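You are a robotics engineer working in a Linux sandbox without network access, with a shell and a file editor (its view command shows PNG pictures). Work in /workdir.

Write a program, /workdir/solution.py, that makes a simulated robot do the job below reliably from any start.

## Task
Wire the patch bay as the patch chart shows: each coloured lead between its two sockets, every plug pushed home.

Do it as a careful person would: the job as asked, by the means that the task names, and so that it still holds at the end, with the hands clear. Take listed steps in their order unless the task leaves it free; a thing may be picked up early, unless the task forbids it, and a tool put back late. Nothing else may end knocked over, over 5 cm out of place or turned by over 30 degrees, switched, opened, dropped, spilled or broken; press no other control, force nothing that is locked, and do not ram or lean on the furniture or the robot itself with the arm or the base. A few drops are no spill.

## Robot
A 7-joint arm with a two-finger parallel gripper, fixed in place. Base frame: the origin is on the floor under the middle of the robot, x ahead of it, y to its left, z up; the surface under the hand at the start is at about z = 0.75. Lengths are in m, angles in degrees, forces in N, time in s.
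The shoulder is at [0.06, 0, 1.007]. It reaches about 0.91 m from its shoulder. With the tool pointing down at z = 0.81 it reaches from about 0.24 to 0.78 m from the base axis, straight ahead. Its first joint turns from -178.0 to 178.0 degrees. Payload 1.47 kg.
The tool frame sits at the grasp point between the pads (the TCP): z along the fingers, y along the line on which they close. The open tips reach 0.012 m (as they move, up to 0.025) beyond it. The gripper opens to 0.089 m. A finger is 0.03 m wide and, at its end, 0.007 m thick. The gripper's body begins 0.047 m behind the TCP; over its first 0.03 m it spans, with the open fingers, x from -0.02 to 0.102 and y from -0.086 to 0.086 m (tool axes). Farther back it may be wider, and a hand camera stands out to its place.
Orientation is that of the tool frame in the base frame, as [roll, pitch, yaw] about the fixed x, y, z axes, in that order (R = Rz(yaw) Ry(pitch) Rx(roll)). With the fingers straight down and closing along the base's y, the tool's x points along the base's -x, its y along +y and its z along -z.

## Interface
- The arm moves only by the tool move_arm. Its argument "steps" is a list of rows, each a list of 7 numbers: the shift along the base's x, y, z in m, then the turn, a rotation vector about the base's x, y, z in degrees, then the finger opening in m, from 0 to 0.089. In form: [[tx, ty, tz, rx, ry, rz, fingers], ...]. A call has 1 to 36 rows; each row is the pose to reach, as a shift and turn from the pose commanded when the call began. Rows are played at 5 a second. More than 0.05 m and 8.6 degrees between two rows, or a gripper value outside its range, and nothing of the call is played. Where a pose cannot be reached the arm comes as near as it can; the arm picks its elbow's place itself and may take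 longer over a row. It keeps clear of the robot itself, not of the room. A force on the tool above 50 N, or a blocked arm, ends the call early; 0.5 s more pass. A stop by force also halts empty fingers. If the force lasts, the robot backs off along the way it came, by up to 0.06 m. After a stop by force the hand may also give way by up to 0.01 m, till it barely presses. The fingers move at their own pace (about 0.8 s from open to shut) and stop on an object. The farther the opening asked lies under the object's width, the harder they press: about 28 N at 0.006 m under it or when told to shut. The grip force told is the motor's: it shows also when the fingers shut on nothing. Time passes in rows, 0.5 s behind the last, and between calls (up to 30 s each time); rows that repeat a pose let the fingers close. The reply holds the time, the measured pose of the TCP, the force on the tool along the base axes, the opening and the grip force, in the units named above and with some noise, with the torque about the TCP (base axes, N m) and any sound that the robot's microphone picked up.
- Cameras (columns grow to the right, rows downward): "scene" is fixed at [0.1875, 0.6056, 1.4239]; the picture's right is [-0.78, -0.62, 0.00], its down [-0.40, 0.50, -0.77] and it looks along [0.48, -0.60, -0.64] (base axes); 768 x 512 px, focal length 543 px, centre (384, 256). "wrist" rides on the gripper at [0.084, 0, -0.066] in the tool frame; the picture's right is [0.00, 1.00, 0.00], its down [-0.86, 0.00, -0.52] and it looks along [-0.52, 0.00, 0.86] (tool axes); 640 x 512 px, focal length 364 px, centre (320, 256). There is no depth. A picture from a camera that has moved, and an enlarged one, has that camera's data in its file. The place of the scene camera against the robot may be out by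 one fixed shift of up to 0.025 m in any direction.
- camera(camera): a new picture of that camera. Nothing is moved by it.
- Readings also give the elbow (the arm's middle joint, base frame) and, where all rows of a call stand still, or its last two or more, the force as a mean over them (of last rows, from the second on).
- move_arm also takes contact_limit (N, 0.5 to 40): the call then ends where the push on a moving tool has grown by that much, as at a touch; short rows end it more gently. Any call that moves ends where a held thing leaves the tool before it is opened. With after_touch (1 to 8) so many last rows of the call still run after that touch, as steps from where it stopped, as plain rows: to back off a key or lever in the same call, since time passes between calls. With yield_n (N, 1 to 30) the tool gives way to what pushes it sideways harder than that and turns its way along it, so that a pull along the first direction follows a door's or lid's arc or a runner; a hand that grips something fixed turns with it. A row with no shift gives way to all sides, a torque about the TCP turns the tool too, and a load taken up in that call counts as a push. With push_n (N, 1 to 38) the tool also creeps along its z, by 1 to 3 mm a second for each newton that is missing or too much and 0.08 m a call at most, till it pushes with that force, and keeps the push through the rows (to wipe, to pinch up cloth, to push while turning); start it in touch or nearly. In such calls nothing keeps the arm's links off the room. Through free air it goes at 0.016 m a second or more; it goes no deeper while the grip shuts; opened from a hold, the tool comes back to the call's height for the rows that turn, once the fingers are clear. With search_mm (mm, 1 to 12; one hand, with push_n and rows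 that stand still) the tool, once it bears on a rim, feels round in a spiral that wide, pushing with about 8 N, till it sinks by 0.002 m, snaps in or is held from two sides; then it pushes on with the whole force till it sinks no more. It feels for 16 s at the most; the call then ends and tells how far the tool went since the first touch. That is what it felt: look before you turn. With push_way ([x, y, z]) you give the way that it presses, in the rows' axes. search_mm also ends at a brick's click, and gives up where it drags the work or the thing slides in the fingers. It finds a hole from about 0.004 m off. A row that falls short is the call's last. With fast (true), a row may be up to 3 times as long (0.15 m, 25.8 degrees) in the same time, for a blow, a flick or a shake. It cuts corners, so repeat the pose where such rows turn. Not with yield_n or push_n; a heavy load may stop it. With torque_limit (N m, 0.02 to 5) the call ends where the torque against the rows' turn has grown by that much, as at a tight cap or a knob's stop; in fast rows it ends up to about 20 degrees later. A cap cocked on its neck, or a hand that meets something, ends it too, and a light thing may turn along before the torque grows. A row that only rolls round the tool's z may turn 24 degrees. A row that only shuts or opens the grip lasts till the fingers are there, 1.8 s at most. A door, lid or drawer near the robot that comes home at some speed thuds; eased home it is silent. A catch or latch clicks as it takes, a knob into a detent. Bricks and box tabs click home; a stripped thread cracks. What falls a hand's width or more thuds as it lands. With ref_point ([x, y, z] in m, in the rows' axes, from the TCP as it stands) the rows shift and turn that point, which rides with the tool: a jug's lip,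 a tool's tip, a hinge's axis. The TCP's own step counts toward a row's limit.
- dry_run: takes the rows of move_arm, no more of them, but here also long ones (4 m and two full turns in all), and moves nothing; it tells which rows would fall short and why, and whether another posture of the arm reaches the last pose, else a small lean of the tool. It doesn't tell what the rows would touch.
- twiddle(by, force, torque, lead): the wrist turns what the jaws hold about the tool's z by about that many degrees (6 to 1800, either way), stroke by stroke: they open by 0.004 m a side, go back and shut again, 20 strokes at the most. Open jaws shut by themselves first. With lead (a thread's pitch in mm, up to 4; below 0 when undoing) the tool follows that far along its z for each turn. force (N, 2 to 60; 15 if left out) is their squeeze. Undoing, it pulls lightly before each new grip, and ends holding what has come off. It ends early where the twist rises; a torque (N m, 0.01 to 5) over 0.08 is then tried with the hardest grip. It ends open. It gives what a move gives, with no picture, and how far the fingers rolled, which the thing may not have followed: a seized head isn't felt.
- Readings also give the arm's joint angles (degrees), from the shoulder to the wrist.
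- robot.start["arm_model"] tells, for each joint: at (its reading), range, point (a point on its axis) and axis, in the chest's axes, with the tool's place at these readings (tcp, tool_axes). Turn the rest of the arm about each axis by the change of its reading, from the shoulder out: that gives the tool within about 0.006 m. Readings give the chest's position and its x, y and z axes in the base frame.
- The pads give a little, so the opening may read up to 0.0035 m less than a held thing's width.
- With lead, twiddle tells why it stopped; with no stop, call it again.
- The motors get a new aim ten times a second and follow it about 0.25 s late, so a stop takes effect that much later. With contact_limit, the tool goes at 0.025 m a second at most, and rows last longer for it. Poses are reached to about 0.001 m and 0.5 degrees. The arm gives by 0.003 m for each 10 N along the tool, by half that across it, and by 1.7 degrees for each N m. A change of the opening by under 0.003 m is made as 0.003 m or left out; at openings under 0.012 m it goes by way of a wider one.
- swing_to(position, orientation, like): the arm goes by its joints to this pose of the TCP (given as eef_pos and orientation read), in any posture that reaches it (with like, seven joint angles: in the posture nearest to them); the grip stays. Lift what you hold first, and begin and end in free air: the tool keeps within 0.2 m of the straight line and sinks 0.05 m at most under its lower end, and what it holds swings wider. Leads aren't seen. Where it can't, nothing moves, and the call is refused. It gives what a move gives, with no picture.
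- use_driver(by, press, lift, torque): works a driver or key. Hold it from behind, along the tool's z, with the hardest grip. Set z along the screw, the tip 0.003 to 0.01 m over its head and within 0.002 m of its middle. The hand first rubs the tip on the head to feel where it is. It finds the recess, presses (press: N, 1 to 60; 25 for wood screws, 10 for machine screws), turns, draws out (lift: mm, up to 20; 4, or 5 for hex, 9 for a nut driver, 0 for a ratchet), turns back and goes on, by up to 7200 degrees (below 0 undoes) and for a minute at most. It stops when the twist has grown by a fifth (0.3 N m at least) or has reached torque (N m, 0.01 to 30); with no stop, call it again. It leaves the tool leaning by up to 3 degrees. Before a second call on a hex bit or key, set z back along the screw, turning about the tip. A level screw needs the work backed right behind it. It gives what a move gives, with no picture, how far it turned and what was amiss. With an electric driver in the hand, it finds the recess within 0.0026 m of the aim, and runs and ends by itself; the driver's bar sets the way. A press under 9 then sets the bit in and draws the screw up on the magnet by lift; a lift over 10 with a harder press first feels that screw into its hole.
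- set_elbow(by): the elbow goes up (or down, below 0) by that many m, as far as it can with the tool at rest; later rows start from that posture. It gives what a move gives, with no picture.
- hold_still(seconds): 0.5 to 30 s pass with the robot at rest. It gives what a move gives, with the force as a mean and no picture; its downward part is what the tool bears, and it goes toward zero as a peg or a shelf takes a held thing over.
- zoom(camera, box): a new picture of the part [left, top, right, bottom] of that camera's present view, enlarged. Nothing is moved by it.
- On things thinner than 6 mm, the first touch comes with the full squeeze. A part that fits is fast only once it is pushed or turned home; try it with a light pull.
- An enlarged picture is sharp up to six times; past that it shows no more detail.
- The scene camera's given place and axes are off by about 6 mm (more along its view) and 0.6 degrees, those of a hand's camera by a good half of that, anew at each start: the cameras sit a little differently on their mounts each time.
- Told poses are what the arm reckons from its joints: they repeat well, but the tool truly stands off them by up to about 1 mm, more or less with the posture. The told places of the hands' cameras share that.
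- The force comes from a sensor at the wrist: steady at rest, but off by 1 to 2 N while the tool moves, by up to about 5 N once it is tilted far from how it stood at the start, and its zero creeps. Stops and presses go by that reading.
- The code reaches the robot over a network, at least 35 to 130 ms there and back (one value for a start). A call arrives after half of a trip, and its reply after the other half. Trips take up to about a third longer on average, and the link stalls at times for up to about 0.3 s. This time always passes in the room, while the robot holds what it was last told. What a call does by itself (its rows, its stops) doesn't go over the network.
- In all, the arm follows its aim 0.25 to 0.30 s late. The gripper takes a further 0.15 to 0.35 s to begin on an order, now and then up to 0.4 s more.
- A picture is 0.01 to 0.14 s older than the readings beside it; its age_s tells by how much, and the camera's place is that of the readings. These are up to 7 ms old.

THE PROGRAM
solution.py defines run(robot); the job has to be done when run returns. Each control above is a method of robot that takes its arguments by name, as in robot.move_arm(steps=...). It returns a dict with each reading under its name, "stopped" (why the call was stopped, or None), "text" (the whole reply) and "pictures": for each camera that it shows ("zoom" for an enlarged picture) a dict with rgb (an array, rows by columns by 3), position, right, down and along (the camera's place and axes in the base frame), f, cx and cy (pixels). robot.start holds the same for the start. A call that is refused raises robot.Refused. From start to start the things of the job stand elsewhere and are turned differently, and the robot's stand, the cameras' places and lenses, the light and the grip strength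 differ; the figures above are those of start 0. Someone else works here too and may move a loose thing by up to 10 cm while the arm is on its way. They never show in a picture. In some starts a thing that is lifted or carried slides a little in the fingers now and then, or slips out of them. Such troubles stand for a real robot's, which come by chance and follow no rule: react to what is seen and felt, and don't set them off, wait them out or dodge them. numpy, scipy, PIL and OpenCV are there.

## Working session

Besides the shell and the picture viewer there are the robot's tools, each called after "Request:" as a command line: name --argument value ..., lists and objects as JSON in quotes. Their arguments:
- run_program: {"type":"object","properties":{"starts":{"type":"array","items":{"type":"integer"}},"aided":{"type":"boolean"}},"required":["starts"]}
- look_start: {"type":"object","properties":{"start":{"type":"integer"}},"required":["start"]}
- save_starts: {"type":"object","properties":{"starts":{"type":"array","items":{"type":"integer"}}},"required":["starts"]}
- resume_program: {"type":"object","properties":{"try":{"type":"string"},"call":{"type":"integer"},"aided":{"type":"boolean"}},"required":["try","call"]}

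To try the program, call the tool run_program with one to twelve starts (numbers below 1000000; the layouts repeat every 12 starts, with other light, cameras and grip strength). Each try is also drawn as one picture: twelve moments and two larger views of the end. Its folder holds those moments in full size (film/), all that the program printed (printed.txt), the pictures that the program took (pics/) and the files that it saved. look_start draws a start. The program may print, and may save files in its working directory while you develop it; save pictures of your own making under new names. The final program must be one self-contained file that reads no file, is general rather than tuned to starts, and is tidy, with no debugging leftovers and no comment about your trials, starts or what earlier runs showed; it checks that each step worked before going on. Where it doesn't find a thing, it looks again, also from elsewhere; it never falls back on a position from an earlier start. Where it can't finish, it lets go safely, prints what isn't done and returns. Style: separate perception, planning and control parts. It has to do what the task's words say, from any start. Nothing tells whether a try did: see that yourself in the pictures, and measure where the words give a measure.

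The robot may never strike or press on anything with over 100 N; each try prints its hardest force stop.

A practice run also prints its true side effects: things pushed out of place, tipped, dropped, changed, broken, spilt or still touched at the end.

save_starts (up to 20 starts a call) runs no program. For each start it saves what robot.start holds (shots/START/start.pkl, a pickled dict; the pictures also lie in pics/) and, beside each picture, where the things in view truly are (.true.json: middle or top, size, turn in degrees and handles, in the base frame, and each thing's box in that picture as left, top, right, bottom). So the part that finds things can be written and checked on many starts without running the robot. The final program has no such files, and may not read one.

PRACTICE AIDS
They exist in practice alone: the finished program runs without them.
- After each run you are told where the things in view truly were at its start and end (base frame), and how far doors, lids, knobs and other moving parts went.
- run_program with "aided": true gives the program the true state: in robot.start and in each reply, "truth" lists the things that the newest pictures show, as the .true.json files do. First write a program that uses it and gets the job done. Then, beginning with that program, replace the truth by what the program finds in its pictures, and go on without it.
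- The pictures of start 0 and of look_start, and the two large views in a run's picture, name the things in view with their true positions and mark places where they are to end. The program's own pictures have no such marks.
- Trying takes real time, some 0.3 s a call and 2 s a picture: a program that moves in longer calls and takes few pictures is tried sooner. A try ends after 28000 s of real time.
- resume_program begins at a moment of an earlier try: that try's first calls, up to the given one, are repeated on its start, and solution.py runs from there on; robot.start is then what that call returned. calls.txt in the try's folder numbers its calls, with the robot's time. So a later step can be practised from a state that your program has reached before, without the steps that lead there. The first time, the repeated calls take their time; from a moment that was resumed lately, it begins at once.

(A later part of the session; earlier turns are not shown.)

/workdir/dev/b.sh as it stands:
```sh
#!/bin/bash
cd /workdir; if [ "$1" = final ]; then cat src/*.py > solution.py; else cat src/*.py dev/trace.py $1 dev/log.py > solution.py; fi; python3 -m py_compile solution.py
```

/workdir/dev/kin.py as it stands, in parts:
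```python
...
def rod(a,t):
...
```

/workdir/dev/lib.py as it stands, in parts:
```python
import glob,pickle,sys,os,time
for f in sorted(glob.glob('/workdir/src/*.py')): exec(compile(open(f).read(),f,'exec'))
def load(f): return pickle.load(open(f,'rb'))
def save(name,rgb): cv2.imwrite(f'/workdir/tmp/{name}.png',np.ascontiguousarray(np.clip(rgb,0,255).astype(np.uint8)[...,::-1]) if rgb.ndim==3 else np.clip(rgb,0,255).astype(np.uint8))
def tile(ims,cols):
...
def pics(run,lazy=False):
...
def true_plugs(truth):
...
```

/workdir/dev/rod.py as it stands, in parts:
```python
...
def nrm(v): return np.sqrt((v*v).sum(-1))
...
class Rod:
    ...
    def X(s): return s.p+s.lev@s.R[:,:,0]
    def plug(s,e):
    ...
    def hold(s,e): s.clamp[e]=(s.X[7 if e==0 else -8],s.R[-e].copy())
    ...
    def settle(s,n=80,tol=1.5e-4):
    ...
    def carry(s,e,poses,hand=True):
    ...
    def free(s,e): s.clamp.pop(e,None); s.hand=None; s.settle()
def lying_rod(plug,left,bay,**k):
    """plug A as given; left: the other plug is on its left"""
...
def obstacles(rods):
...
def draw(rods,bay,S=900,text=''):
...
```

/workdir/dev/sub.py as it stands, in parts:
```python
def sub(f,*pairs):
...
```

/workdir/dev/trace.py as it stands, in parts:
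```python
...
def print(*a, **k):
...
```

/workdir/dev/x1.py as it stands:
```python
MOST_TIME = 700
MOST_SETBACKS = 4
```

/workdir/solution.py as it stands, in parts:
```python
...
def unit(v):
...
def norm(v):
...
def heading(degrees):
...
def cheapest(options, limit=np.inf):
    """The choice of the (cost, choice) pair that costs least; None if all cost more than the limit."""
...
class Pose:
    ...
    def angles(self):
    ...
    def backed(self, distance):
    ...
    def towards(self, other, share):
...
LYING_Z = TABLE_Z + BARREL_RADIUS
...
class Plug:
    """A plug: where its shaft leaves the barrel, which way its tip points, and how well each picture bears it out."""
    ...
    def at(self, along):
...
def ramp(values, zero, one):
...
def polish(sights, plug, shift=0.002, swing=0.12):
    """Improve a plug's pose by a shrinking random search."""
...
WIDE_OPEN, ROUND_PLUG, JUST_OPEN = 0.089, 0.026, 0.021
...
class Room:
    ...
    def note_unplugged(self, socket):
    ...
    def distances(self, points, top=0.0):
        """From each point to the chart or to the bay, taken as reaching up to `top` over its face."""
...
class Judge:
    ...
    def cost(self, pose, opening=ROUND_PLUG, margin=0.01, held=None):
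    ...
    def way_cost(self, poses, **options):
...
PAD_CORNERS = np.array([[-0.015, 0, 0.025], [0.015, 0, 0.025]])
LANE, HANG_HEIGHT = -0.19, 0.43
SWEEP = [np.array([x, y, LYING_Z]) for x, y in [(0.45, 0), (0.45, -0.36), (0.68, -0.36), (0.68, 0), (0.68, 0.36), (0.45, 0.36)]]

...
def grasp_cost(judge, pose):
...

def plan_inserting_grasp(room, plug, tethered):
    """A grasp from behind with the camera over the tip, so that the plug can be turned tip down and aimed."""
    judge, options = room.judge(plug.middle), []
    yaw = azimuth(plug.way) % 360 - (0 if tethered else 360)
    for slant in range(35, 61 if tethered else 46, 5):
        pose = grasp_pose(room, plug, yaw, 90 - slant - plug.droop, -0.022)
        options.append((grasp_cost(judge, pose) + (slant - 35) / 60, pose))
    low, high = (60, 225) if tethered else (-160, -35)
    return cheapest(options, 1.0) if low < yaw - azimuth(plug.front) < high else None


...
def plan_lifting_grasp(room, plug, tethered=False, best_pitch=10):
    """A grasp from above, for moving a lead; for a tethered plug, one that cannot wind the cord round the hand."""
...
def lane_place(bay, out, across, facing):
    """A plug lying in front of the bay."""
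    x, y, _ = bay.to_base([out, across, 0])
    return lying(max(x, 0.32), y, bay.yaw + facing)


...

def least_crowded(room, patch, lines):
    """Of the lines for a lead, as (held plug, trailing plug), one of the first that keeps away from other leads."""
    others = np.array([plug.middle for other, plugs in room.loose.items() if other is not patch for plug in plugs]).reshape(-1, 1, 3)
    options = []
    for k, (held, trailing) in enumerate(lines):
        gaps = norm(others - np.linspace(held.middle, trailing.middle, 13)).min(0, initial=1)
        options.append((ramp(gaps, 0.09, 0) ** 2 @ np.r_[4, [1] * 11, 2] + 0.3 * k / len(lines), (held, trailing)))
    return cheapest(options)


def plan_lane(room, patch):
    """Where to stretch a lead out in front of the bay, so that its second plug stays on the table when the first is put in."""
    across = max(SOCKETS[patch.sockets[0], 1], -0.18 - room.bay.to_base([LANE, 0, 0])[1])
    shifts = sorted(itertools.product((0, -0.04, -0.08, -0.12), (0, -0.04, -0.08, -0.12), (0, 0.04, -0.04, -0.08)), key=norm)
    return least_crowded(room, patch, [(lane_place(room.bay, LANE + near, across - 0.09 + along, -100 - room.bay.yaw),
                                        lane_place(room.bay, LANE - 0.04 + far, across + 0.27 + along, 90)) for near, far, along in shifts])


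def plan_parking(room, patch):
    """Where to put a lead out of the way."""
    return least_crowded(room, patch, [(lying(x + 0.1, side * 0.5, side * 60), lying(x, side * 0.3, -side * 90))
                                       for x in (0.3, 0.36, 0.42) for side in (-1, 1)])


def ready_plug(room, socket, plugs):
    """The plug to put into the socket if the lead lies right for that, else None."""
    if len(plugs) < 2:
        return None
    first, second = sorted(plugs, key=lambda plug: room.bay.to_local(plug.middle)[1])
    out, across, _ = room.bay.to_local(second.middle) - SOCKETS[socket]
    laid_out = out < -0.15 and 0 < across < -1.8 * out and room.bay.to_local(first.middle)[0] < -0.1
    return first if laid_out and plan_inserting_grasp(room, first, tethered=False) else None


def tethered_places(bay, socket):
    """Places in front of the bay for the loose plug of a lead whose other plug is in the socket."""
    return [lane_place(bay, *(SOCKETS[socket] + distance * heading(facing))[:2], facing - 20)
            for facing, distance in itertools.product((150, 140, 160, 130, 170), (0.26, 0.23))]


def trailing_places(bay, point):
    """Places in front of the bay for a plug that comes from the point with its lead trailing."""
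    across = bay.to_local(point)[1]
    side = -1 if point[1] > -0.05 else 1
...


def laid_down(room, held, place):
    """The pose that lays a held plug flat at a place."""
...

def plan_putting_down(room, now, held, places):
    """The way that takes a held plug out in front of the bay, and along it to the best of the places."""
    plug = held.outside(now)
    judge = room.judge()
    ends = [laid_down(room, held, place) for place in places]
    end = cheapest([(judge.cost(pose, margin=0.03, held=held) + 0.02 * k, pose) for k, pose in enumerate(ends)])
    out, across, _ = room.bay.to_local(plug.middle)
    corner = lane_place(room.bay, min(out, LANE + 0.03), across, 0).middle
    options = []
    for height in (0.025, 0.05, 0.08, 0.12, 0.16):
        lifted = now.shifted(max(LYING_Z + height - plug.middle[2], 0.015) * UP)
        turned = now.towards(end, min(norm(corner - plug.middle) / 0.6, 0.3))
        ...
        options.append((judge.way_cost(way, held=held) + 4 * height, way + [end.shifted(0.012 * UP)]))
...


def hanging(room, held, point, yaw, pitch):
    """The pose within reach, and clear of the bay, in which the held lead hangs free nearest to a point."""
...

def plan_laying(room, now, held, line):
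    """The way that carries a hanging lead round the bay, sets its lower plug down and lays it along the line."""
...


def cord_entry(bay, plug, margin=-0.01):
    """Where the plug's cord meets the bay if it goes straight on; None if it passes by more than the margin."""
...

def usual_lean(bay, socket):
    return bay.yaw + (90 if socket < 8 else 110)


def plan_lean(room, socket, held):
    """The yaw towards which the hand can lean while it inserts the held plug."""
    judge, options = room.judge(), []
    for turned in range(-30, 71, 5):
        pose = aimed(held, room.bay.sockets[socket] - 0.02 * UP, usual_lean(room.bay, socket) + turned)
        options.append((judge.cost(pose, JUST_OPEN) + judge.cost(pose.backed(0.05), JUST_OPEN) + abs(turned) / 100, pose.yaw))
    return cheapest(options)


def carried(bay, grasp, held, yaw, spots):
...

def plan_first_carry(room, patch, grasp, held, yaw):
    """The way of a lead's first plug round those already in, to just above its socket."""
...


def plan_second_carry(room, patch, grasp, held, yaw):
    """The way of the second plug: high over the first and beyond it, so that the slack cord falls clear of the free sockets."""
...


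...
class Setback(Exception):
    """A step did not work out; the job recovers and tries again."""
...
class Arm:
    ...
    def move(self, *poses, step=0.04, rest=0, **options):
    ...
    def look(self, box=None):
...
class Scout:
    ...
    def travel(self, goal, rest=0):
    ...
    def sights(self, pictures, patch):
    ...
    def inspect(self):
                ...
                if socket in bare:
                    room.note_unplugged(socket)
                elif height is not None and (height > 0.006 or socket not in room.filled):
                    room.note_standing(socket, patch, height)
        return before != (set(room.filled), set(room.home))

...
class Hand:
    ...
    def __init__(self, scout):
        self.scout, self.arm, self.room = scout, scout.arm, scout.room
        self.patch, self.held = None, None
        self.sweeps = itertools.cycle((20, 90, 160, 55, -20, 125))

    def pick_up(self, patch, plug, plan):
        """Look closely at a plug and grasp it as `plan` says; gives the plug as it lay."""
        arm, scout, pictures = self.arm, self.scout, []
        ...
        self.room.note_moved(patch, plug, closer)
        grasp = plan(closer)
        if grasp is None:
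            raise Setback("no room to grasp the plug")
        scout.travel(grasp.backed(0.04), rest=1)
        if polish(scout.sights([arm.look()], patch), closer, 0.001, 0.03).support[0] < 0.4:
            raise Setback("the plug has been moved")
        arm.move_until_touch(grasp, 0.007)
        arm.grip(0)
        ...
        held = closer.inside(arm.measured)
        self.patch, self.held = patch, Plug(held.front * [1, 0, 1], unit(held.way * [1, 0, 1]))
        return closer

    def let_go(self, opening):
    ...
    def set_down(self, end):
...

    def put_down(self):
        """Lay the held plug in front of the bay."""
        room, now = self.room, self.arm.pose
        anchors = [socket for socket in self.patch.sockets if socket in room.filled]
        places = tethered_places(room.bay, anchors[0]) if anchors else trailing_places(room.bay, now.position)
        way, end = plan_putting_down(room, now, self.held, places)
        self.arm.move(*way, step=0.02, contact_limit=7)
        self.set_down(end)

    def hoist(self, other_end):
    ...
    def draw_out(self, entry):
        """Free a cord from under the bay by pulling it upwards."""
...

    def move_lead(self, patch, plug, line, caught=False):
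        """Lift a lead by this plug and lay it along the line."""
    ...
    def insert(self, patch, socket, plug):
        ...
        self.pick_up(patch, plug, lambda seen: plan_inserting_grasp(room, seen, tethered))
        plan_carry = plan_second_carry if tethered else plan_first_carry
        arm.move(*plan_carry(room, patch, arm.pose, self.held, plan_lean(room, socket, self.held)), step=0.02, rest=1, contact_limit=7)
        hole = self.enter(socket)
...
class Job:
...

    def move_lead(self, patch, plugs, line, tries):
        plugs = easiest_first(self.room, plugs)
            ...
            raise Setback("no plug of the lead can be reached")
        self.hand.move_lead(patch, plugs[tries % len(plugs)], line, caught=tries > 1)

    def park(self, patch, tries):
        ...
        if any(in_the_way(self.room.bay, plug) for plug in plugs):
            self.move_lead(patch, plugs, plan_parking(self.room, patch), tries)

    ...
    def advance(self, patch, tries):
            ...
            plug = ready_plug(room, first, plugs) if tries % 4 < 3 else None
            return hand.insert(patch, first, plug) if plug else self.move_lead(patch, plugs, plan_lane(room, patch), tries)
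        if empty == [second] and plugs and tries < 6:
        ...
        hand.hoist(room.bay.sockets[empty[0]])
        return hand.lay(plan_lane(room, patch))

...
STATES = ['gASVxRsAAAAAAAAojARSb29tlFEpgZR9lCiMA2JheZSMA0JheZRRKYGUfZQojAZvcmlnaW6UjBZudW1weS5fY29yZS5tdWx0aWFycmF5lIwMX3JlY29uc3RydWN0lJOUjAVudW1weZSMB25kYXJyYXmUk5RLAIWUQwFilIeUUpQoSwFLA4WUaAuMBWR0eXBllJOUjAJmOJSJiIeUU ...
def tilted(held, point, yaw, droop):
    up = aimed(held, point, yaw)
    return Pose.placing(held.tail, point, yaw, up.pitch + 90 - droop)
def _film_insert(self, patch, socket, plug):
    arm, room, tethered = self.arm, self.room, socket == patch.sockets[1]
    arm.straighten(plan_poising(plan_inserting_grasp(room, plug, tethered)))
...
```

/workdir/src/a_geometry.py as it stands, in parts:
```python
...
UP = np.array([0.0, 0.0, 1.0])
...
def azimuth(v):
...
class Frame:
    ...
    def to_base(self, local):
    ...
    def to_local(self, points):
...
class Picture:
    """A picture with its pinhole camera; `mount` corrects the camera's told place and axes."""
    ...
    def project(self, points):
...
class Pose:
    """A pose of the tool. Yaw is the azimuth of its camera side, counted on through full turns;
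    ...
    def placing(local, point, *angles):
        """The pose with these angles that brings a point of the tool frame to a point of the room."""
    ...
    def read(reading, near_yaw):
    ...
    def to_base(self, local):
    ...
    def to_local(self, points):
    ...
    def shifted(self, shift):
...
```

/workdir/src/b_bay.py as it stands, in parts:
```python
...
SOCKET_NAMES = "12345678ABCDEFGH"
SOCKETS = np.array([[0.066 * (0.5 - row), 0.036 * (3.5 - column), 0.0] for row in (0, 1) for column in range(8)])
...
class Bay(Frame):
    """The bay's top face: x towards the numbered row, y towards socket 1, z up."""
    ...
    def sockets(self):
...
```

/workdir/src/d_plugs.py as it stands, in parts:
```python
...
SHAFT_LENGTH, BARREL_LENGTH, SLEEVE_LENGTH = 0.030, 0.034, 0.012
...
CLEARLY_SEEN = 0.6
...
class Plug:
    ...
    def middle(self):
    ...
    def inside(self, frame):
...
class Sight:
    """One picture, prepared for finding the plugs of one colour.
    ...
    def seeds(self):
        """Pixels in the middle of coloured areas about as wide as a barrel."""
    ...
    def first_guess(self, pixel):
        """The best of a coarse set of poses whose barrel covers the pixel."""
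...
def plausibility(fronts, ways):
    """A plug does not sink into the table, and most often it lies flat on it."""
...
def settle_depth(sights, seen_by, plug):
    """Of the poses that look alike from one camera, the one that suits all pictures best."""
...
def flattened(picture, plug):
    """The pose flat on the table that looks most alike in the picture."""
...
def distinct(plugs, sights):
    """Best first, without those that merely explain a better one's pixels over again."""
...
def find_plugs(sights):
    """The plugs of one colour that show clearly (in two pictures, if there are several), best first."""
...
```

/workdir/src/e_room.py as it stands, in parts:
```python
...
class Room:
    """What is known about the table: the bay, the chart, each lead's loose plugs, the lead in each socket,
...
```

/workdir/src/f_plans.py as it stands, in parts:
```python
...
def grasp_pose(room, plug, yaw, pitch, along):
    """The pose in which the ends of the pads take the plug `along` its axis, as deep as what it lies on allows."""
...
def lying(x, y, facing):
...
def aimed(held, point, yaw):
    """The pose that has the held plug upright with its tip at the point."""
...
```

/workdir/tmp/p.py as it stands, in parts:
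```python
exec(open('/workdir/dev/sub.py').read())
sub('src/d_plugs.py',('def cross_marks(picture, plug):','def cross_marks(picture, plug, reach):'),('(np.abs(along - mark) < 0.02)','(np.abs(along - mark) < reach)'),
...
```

View /workdir/tmp/v.png

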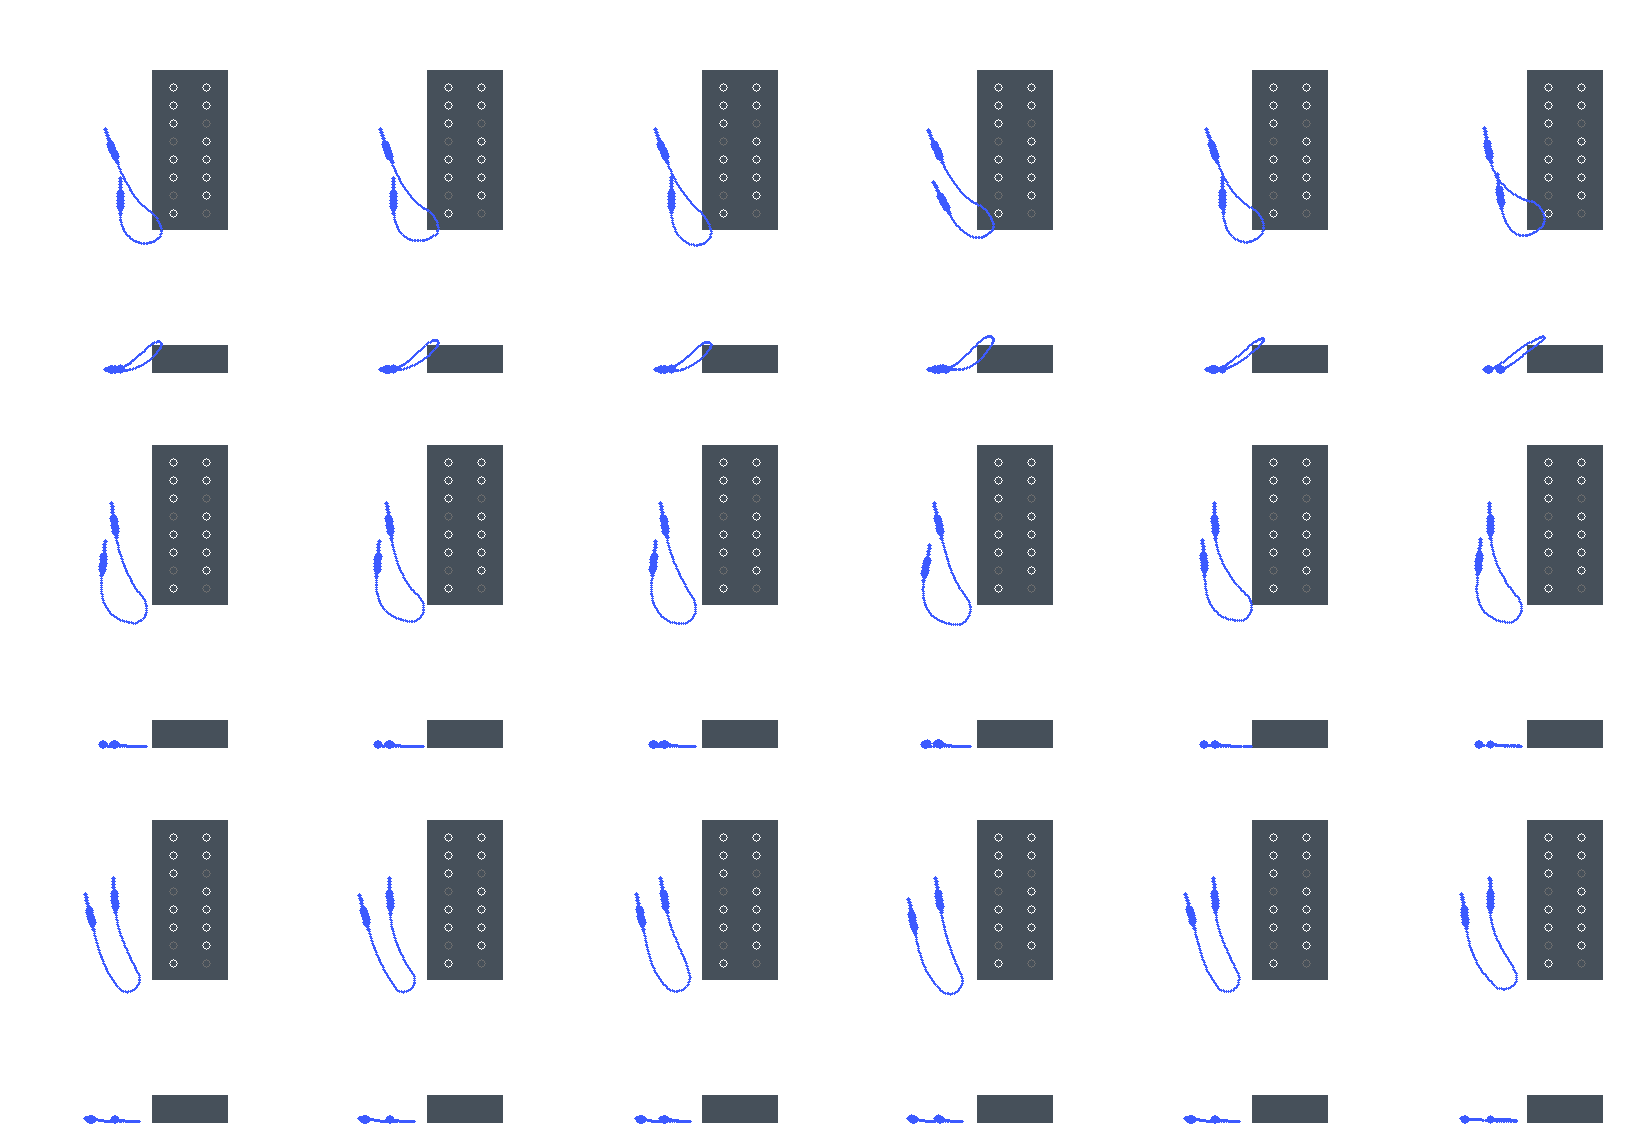

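```bash
cd /workdir && cat > tmp/r4.py <<'E'
exec(open('/workdir/dev/rod.py').read())
from multiprocessing import Pool
bay=Bay(np.array([.6,0,.805]),np.eye(3))
PS=[(6,13),(5,12),(4,15),(3,9),(1,10),(0,8)]
def tilted(held,point,yaw,droop): return Pose.placing(held.tail,bay.to_base(point),yaw,aimed(held,np.zeros(3),yaw).pitch+90-droop)
def grasp(room,p):
    g=grasp_pose(room,p,azimuth(p.way)%360,55-p.droop,-.022); return g,p.inside(g)
def fmt(p): return f"{bay.to_local(p.middle).round(3)} az{azimuth(p.way)%360:.0f} dr{p.droop:.0f}"
def sim(o):
    k=o.get('k',{}); room=Room(bay); rods=[]; ims=[]; log=[str(o)]
    for n,(a,b) in enumerate(PS[:o.get('n',6)]):
        sa,sb=SOCKETS[a],SOCKETS[b]; y0=sa[1]+o['dy']
        A=lying(.6-.16,y0,o.get('az',95)); r=lying_rod(A,True,bay,**k); r.obs=obstacles(rods) if rods else None
        r.hold(0); B=r.plug(1); r.carry(1,[Pose(B.middle,0),Pose(B.middle+[-.03,-.01,0],15)],False); r.free(1)
        g,h=grasp(room,A); y1=o.get('y1',90)
        way=[g,g.shifted(.03*UP)]+eval(o['c1'],globals(),locals())+[aimed(h,bay.sockets[a]+.014*UP,y1),aimed(h,bay.sockets[a]-.03*UP,y1)]
        r.carry(0,way); r.hand=None; r.settle(); B=r.plug(1); ims.append(draw(rods+[r],bay,500,fmt(B)[-11:])[20:,40:])
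        g,h=grasp(room,B); y2=o.get('y2',110) if b!=15 else o.get('yh',170)
        way=[g,g.shifted(.03*UP)]+eval(o['c2'],globals(),locals())+[aimed(h,bay.sockets[b]+.014*UP,y2),aimed(h,bay.sockets[b]-.03*UP,y2)]
        r.carry(1,way); r.hand=None; r.settle(); rods.append(r); ims.append(draw(rods,bay,500)[20:,130:])
        L=bay.to_local(r.X[12:-12]); near=[]
        for s in sum(PS[n+1:],()):
            d=nrm((L-SOCKETS[s])[:,:2]); j=d.argmin()
            if d[j]<.018: near.append(f'{SOCKET_NAMES[s]}:{d[j]*1e3:.0f}@{L[j,2]*1e3:.0f}')
        log.append(f'  {fmt(B)} {near}')
    print('\n'.join(log)); return np.hstack(ims)
if __name__=='__main__':
    base=dict(dy=.12,c1="[tilted(h,[-.11,y0,.08],90,30),tilted(h,[-.02,y0-.03,.1],90,60)]",c2="[tilted(h,sb+[-.07,.02,.09],y2,40),tilted(h,sb+[-.02,0,.11],y2,80)]")
    with Pool(2) as p: ims=p.map(sim,[{**base,**o} for o in eval(sys.argv[1])],1)
    im=tile(ims,1); save('v',cv2.resize(im,None,fx=.8,fy=.8,interpolation=cv2.INTER_AREA))
E
time python3 tmp/r4.py "[dict(dy=.06),dict(dy=.12),dict(dy=.2),dict(dy=.12,k=dict(rf=.6,W=1.5,Lg=.085))]"
```

```text
real	0m31.959s
user	0m59.521s
sys	0m0.379s
```

View /workdir/tmp/v.png

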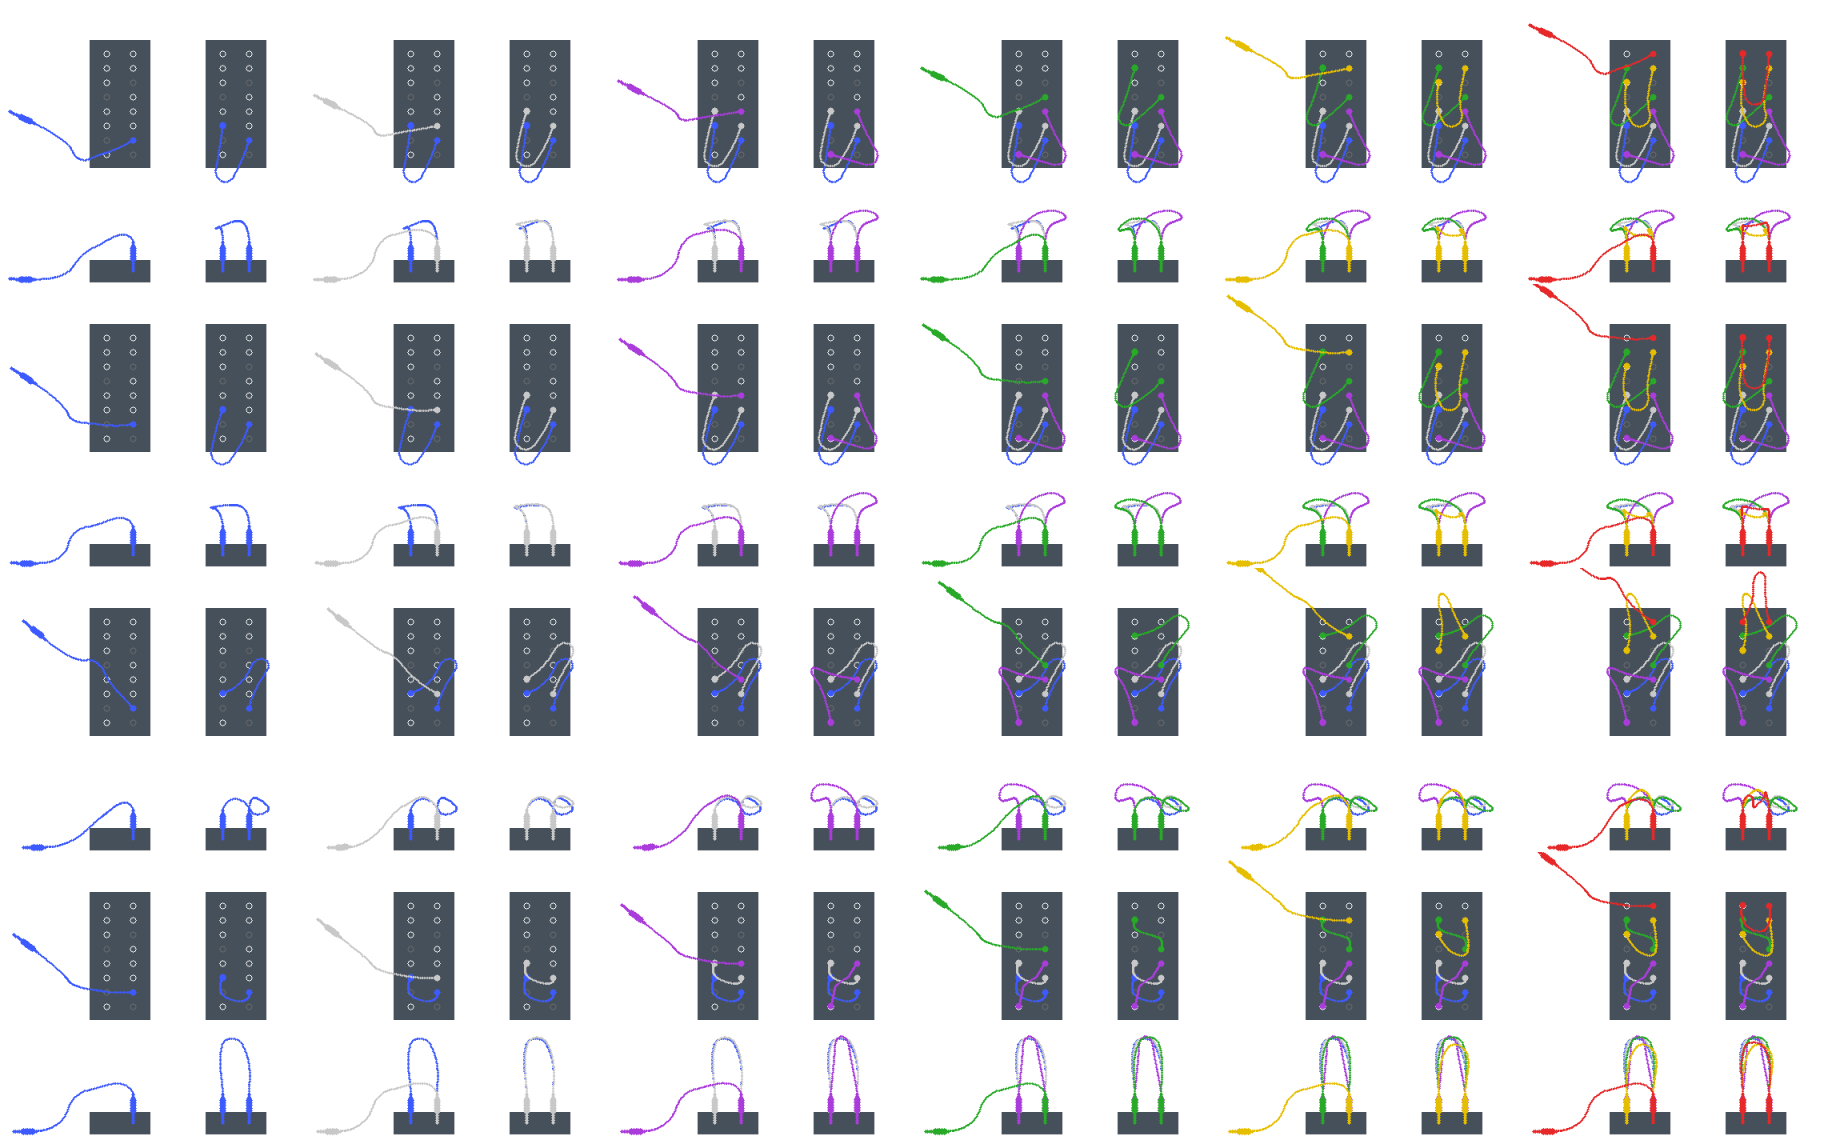

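```bash
cd /workdir && cp -r src old/src2 && cat dev/sub.py && cat > tmp/ed.py <<'E'
exec(open('/workdir/dev/sub.py').read())
import re
def fn(f,name,new):
    p='/workdir/src/'+f+'.py'; s=open(p).read()
    m=re.search(r'^( *)def '+name+r'\(.*?\n(?=\n*(?:\Z|(?!\1 |\n)))',s,re.S|re.M); assert m,name
    a,b=m.span()
    if not new:
        while b<len(s) and s[b]=='\n': b+=1
    open(p,'w').write(s[:a]+new.lstrip('\n')+s[b:])
def rep(f,a,b,n=1):
    p='/workdir/src/'+f+'.py'; s=open(p).read(); assert s.count(a)==n,(a,s.count(a)); open(p,'w').write(s.replace(a,b))
E
mv tmp/ed.py dev/ed.py; cat > tmp/e.py <<'E'
exec(open('/workdir/dev/ed.py').read())
F='f_plans'
rep(F,"LANE, HANG_HEIGHT = -0.19, 0.43\n","""LANE, HANG_HEIGHT = -0.2, 0.43
LEFT, RIGHT = 1, -1
LAYING_WAY = [(0.07, 0.1, HANG_HEIGHT), (0.07, 0.1, 0.36), (-0.04, 0.05, 0.28), (-0.1, 0, 0.16), (-0.04, 0, 0.08), (0, 0, 0.03), (0, 0, 0.012)]
""")
fn(F,'plan_inserting_grasp','''
def plan_inserting_grasp(room, plug, tethered):
    """A grasp from behind with the camera over the tip, so that the plug can be turned tip down and aimed."""
    judge, options = room.judge(plug.middle), []
    yaw = azimuth(plug.way) % 360
    for slant in (42, 46, 50, 55, 60) if tethered else (35, 40, 45):
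        pose = grasp_pose(room, plug, yaw, 90 - slant - plug.droop, -0.022)
        options.append((grasp_cost(judge, pose) + (slant - 35) / 60, pose))
    return cheapest(options, 1.1) if 35 < yaw - azimuth(plug.front) < 225 else None
''')
rep(F,"max(x, 0.32)","max(x, 0.29)")
fn(F,'least_crowded','''
def inner_side(plug, others):
    """On which side of a plug its cord doubles back: it keeps the shape of a hairpin."""
    return RIGHT if others and np.cross(plug.way, others[0].middle - plug.middle)[2] < 0 else LEFT


def partner(place, side):
    """Where the other plug of a hairpin lies."""
    return Plug(place.front + 0.06 * side * np.cross(UP, place.way), place.way)


def least_crowded(room, patch, places, side):
    """Of the places for a lead's held plug, one of the first where the lead keeps away from everything else."""
    others = np.array([plug.middle for other, plugs in room.loose.items() if other is not patch for plug in plugs]).reshape(-1, 1, 3)
    options = []
    for k, place in enumerate(places):
        legs = np.vstack([plug.at(np.linspace(0, -0.2, 6)) for plug in (place, partner(place, side))])
        gaps = np.minimum(norm(others - legs).min(0, initial=1), 1.5 * room.distances(legs))
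        options.append((ramp(gaps, 0.09, 0) ** 2 @ np.tile([4, 2, 1, 1, 1, 1], 2) + 0.3 * k / len(places), place))
    return cheapest(options)
''')
fn(F,'plan_lane','''
def plan_lane(room, patch, side):
    """Where to lay a plug so that its lead lies in front of the bay with both tips towards socket 1.

    From there both plugs go in without twisting the cord, and its loop leans away from the free sockets."""
    shifts = sorted(itertools.product((0, -0.03), (0, 0.03, -0.03)), key=norm)
    across = SOCKETS[patch.sockets[0], 1] + 0.07 + 0.01 * side
    return least_crowded(room, patch, [lane_place(room.bay, LANE + 0.035 * side + out, across + along, 100 - 5 * side)
                                       for out, along in shifts], side)
''')
fn(F,'plan_parking','''
def plan_parking(room, patch, side):
    """Where to lay a plug so that its lead is out of the way."""
    return least_crowded(room, patch, [lying(x, y, facing * np.sign(y)) for y in (-0.45, 0.45, -0.52, 0.38)
                                       for x in (0.34, 0.42) for facing in (180, 135)], side)
''')
fn(F,'ready_plug','''
def ready_plug(room, socket, plugs):
    """The plug to put into the socket if the lead lies right for that, else None."""
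    if len(plugs) < 2:
        return None
    second, first = sorted(plugs, key=lambda plug: room.bay.to_local(plug.middle)[0])
    for plug in (first.inside(room.bay), second.inside(room.bay)):
        out, across, _ = plug.middle - SOCKETS[socket]
        if not (-0.36 < out < -0.14 and -0.02 < across < 0.15 and 55 < azimuth(plug.way) < 165):
            return None
    return first if inner_side(first, [second]) == LEFT and plan_inserting_grasp(room, first, tethered=False) else None
''')
fn(F,'tethered_places','''
def tethered_places(bay, socket):
    """Places in front of the bay for the loose plug of a lead whose other plug is in the socket."""
    return [lane_place(bay, *(SOCKETS[socket] + distance * heading(facing))[:2], facing - 35)
            for facing, distance in itertools.product((165, 155, 175), (0.25, 0.22))]
''')
fn(F,'trailing_places','')
fn(F,'plan_putting_down','''
def plan_putting_down(room, now, held, places):
    """The way that takes a held plug to the best of the places with its cord trailing."""
    judge, options = room.judge(), []
    ends = [laid_down(room, held, place) for place in places]
    end = cheapest([(judge.cost(pose, margin=0.03, held=held) + 0.02 * k, pose) for k, pose in enumerate(ends)])
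    for height in (0.025, 0.05, 0.08, 0.12, 0.16, 0.22):
        way = [now.shifted(max(LYING_Z + height - now.to_base(held.middle)[2], 0.015) * UP), end.shifted(height * UP)]
        options.append((judge.way_cost(way, held=held) + 4 * height, way + [end.shifted(0.012 * UP)]))
    return cheapest(options), end
''')
fn(F,'plan_laying','''
def plan_laying(room, now, held, place, side):
    """The way that carries a hanging lead round the bay, sets its lower plug down and lays it as a hairpin."""
    end = laid_down(room, held, place)
    way = [end.shifted(offset) for offset in LAYING_WAY @ np.array([place.way, side * np.cross(UP, place.way), UP])]
    fronts = [room.bay.to_base([LANE, room.bay.to_local(pose.position)[1], 0]) for pose in (now, way[0])]
    corners = [hanging(room, held, front, *now.towards(end, share).angles[:2]) for front, share in zip(fronts, (0.3, 1))]
    return corners + way, end
''')
fn(F,'usual_lean','''
def tilted(held, point, yaw, droop):
    """The pose that has the held plug's tail at the point and its tip that many degrees downwards."""
    return Pose.placing(held.tail, point, yaw, aimed(held, point, yaw).pitch + 90 - droop)
''')
fn(F,'plan_lean','''
def plan_lean(room, socket, held):
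    """The yaw towards which the hand can lean while it inserts the held plug: towards socket 1 if there is room."""
    judge, options = room.judge(), []
    for turned in range(0, 96, 5):
        pose = aimed(held, room.bay.sockets[socket] - 0.02 * UP, room.bay.yaw + 90 + turned)
        options.append((judge.cost(pose, JUST_OPEN) + judge.cost(pose.backed(0.05), JUST_OPEN) + turned / 100, pose.yaw))
    return cheapest(options)
''')
fn(F,'carried','')
fn(F,'plan_second_carry','')
fn(F,'plan_first_carry','''
def plan_carry(room, socket, grasp, held):
    """The way of a plug from the table round those already in, to just above its socket."""
    bay, goal, yaw = room.bay, SOCKETS[socket], plan_lean(room, socket, held)
    near = goal + 0.04 * heading(yaw - bay.yaw)
    return [grasp.shifted(0.03 * UP), tilted(held, bay.to_base([-0.13, near[1] + 0.01, 0.08]), yaw, 45),
            tilted(held, bay.to_base(near + 0.1 * UP), yaw, 70), aimed(held, bay.to_base(goal + 0.014 * UP), yaw)]
''')
H='h_job'
rep(H,"        self.patch, self.held = None, None\n","        self.patch, self.held, self.came_from = None, None, None\n")
rep(H,'''as `plan` says; gives the plug as it lay."""''','''as `plan` says."""''')
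rep(H,'''        grasp = plan(closer)
        if grasp is None:
            raise Setback("no room to grasp the plug")
        scout.travel(grasp.backed(0.04), rest=1)
        if polish(scout.sights([arm.look()], patch), closer, 0.001, 0.03).support[0] < 0.4:
            raise Setback("the plug has been moved")
''','''        grasp = plan(closer)
        if grasp is None:
            raise Setback("no room to grasp the plug")
        scout.travel(grasp.backed(0.04), rest=1)
        if polish(scout.sights([arm.look()], patch), closer, 0.001, 0.03).support[0] < 0.4:
            raise Setback("the plug has been moved")
''')
rep(H,'''        self.patch, self.held = patch, Plug(held.front * [1, 0, 1], unit(held.way * [1, 0, 1]))
        return closer
''','''        self.patch, self.held, self.came_from = patch, Plug(held.front * [1, 0, 1], unit(held.way * [1, 0, 1])), closer
''')
fn(H,'put_down','''
    def put_down(self):
        """Lay the held plug in front of the bay if its other end is plugged in, else back where it was."""
        anchors = [socket for socket in self.patch.sockets if socket in self.room.filled]
        places = tethered_places(self.room.bay, anchors[0]) if anchors else [self.came_from]
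        way, end = plan_putting_down(self.room, self.arm.pose, self.held, places)
        self.arm.move(*way, step=0.02, contact_limit=7)
        self.set_down(end)
''')
fn(H,'lay','''
    def lay(self, plan_place, side):
        place = plan_place(self.room, self.patch, side)
        way, end = plan_laying(self.room, self.arm.pose, self.held, place, side)
        self.room.loose[self.patch], self.came_from = [partner(place, side)], place
        self.arm.move(*way[:-1], step=0.016)
        self.arm.move(way[-1], step=0.02, contact_limit=5)
        self.set_down(end)
''')
fn(H,'move_lead','''
    def move_lead(self, patch, plug, plan_place, caught=False):
        """Lift a lead by this plug and lay it where `plan_place` says."""
        room = self.room
        trapped = any(cord_entry(room.bay, end, 0.03 if caught else -0.01) is not None for end in room.loose[patch])
        self.pick_up(patch, plug, lambda seen: plan_lifting_grasp(room, seen, best_pitch=30 if trapped else 10))
        entry, others = cord_entry(room.bay, self.came_from, 0.06), room.loose[patch]
        if trapped and entry is not None:
            self.scout.bay_disturbed = True
            self.draw_out(entry)
        else:
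            self.hoist((others or [plug])[0].middle)
        self.lay(plan_place, inner_side(self.came_from, others))
''')
rep(H,'''        plan_carry = plan_second_carry if tethered else plan_first_carry
        arm.move(*plan_carry(room, patch, arm.pose, self.held, plan_lean(room, socket, self.held)), step''','''        arm.move(*plan_carry(room, socket, arm.pose, self.held), step''')
rep(H,"usual_lean(room.bay, socket)","room.bay.yaw + 90")
rep(H,"        room.note_unplugged(socket)\n\n    def reseat","        room.note_unplugged(socket)\n        self.came_from = plan_lane(room, self.patch, LEFT)\n\n    def reseat")
rep(H,"def move_lead(self, patch, plugs, line, tries)","def move_lead(self, patch, plugs, plan_place, tries)")
rep(H,"len(plugs)], line, caught","len(plugs)], plan_place, caught")
rep(H,"plan_parking(self.room, patch), tries","plan_parking, tries")
rep(H,"plugs, plan_lane(room, patch), tries","plugs, plan_lane, tries")
rep(H,"hand.lay(plan_lane(room, patch))","hand.lay(plan_lane, LEFT if empty == [second] else RIGHT)")
E
python3 tmp/e.py && diff <(grep -h "def " old/src2/*) <(grep -h "def " src/*); echo "MOST_TIME = 720
MOST_SETBACKS = 3" > dev/x1.py; dev/b.sh dev/x1.py; python3 -m pyflakes solution.py | head
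```

```text
def sub(f,*pairs):
    s=open('/workdir/'+f).read()
    for a,b in pairs:
        assert a in s,(f,a); s=s.replace(a,b)
    open('/workdir/'+f,'w').write(s)
def between(f,a,b,new):
    s=open('/workdir/'+f).read(); i=s.index(a); j=s.index(b,i) if b else len(s)
    open('/workdir/'+f,'w').write(s[:i]+new+s[j:])
112,114c112,116
< def least_crowded(room, patch, lines):
< def plan_lane(room, patch):
< def plan_parking(room, patch):
---
> def inner_side(plug, others):
> def partner(place, side):
> def least_crowded(room, patch, places, side):
> def plan_lane(room, patch, side):
> def plan_parking(room, patch, side):
117d118
< def trailing_places(bay, point):
122c123
< def plan_laying(room, now, held, line):
---
> def plan_laying(room, now, held, place, side):
127c128
< def usual_lean(bay, socket):
---
> def tilted(held, point, yaw, droop):
129,131c130
< def carried(bay, grasp, held, yaw, spots):
< def plan_first_carry(room, patch, grasp, held, yaw):
< def plan_second_carry(room, patch, grasp, held, yaw):
---
> def plan_carry(room, socket, grasp, held):
169,170c168,169
<     def lay(self, line):
<     def move_lead(self, patch, plug, line, caught=False):
---
>     def lay(self, plan_place, side):
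>     def move_lead(self, patch, plug, plan_place, caught=False):
183c182
<     def move_lead(self, patch, plugs, line, tries):
---
>     def move_lead(self, patch, plugs, plan_place, tries):
python3.13: No module named pyflakes
```

```bash
cd /workdir && cat > tmp/w1.py <<'E'
exec(open('/workdir/dev/lib.py').read())
ims=[]
for run,i in [('020_start57',54),('020_start59',48),('020_start59',53)]:
    M=pics(run,lazy=True); m=M[i]; m['rgb']=cv2.imread(m['file'])[...,::-1]; P=Picture(m,m['mount']); S=Sight(P,m['colour'],m['paper'])
    fs=find_plugs([S]); print(run,i,m['name'],[(p.middle.round(3),round(azimuth(p.way)),round(p.droop),p.support) for p in fs])
    for n,c,w in true_plugs(m['truth']):
        if n=='white':
            t=Plug(c,w); q=polish([S],t,.001,.03); print('  true',t.middle,round(azimuth(w)),q.support)
    for p in fs:
        u,v=P.project(p.middle).astype(int); im=np.pad(P.rgb,((60,60),(60,60),(0,0)))[v:v+120,u:u+120]; t=np.pad(S.tint,60)[v:v+120,u:u+120]
        ims+=[cv2.resize(im,None,fx=3,fy=3),cv2.resize(t*255,None,fx=3,fy=3)]
save('v',tile(ims,4))
E
python3 tmp/w1.py
```

```text
020_start57 54 white [(array([0.457, 0.042, 0.756]), 65, 0, array([0.9969])), (array([ 0.419, -0.266,  0.759]), 98, 5, array([0.8047]))]
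  true [ 0.4204 -0.2681  0.7573] -80 [1.0362]
  true [0.4591 0.0399 0.757 ] 64 [0.9966]
020_start59 48 white [(array([0.476, 0.151, 0.756]), 70, 1, array([0.9637])), (array([ 0.458, -0.168,  0.758]), 99, 1, array([0.761]))]
  true [ 0.4554 -0.1671  0.7573] -80 [0.9059]
  true [0.4739 0.1495 0.757 ] 70 [0.9651]
020_start59 53 white [(array([0.519, 0.161, 0.756]), 67, 1, array([0.9622])), (array([ 0.458, -0.168,  0.758]), 87, 0, array([0.8042]))]
  true [ 0.4563 -0.166   0.7586] -92 [0.9569]
  true [0.5173 0.1598 0.757 ] 66 [0.9623]
```

View /workdir/tmp/v.png

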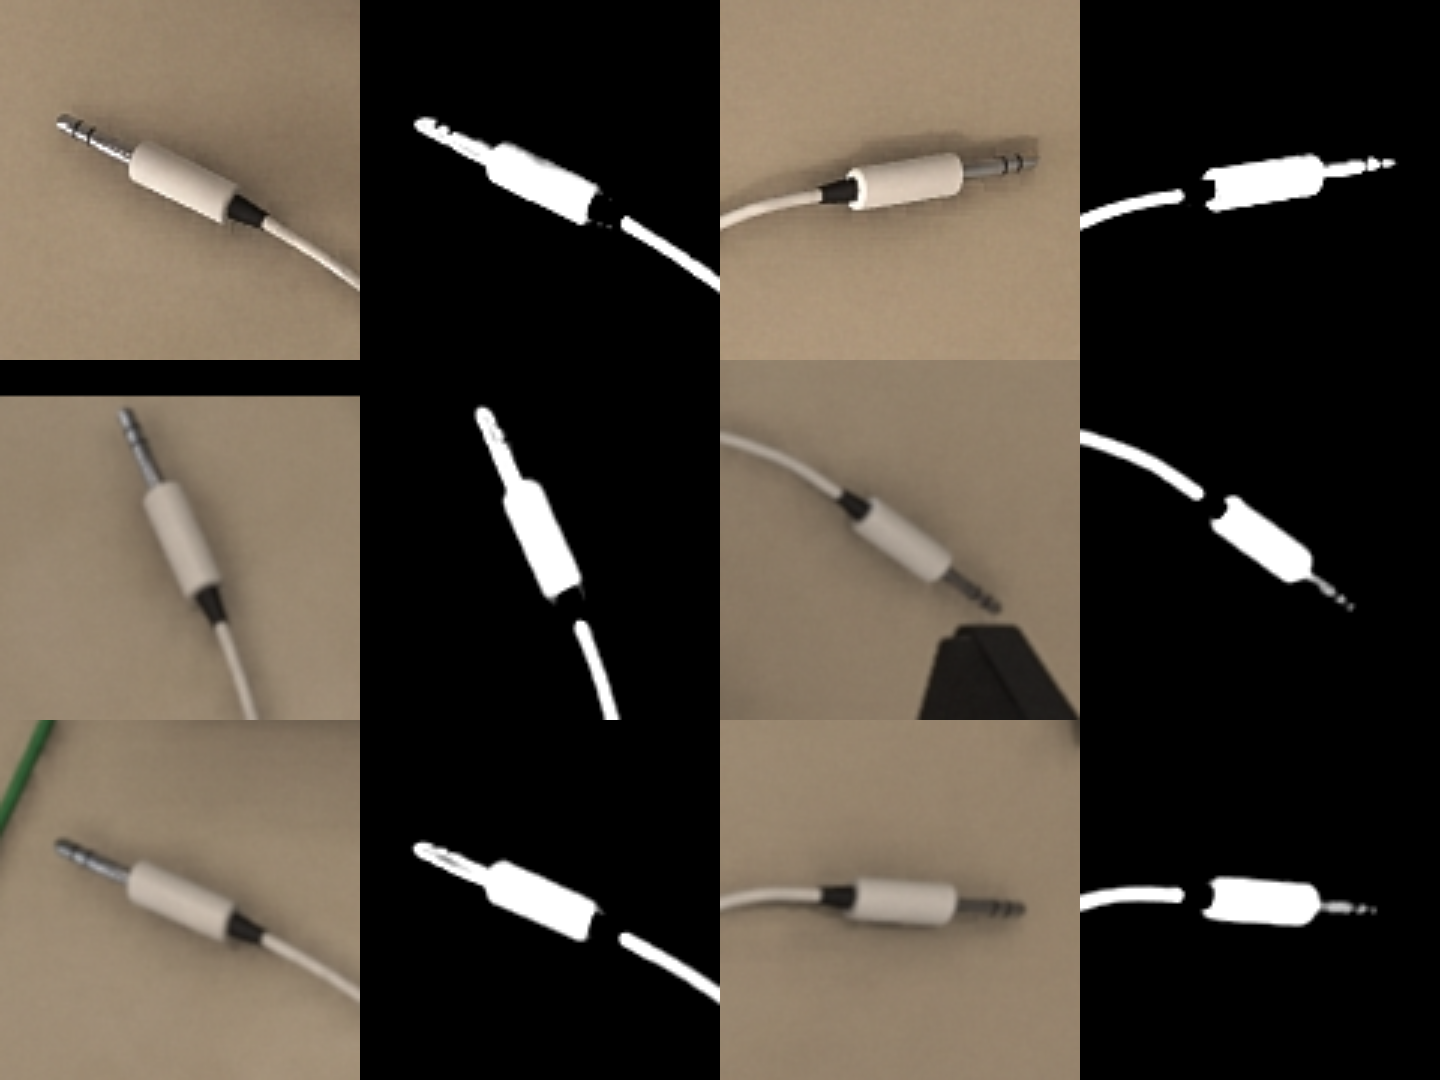

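```bash
cd /workdir && cat > tmp/e.py <<'E'
exec(open('/workdir/dev/ed.py').read())
D='d_plugs'
fn(D,'find_plugs','''
def best_fit(sights, starts):
    fits = [polish(sights, start) for start in starts]
    return max(fits, key=lambda fit: fit.support.sum() + plausibility(fit.front[None], fit.way[None])[0])


def find_plugs(sights):
    """The plugs of one colour that show clearly (in two pictures, if there are several), best first."""
    found = []
    for sight in sights:
        for guess in distinct([sight.first_guess(pixel) for pixel in sight.seeds()], [sight])[:6]:
            plug = best_fit([sight], [guess, Plug(guess.at(-BARREL_LENGTH), -guess.way)]) if guess.support[0] > 0.3 else guess
            if plug.support[0] > 0.45:
                found.append(best_fit(sights, [settle_depth(sights, sight, plug), flattened(sight.picture, plug)]))
    return [plug for plug in distinct(found, sights) if np.sort(plug.support)[-2:].mean() > CLEARLY_SEEN]
''')
E
python3 tmp/e.py; python3 tmp/w1.py | grep -v true; dev/b.sh dev/x1.py
```

```text
020_start57 54 white [(array([ 0.419, -0.267,  0.758]), -80, 0, array([1.0352])), (array([0.457, 0.042, 0.756]), 65, 0, array([0.9969]))]
020_start59 48 white [(array([0.476, 0.151, 0.756]), 70, 1, array([0.9637])), (array([ 0.457, -0.167,  0.758]), -80, 1, array([0.9049]))]
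020_start59 53 white [(array([0.519, 0.161, 0.756]), 67, 1, array([0.9622])), (array([ 0.458, -0.166,  0.759]), -93, 3, array([0.9563]))]
```

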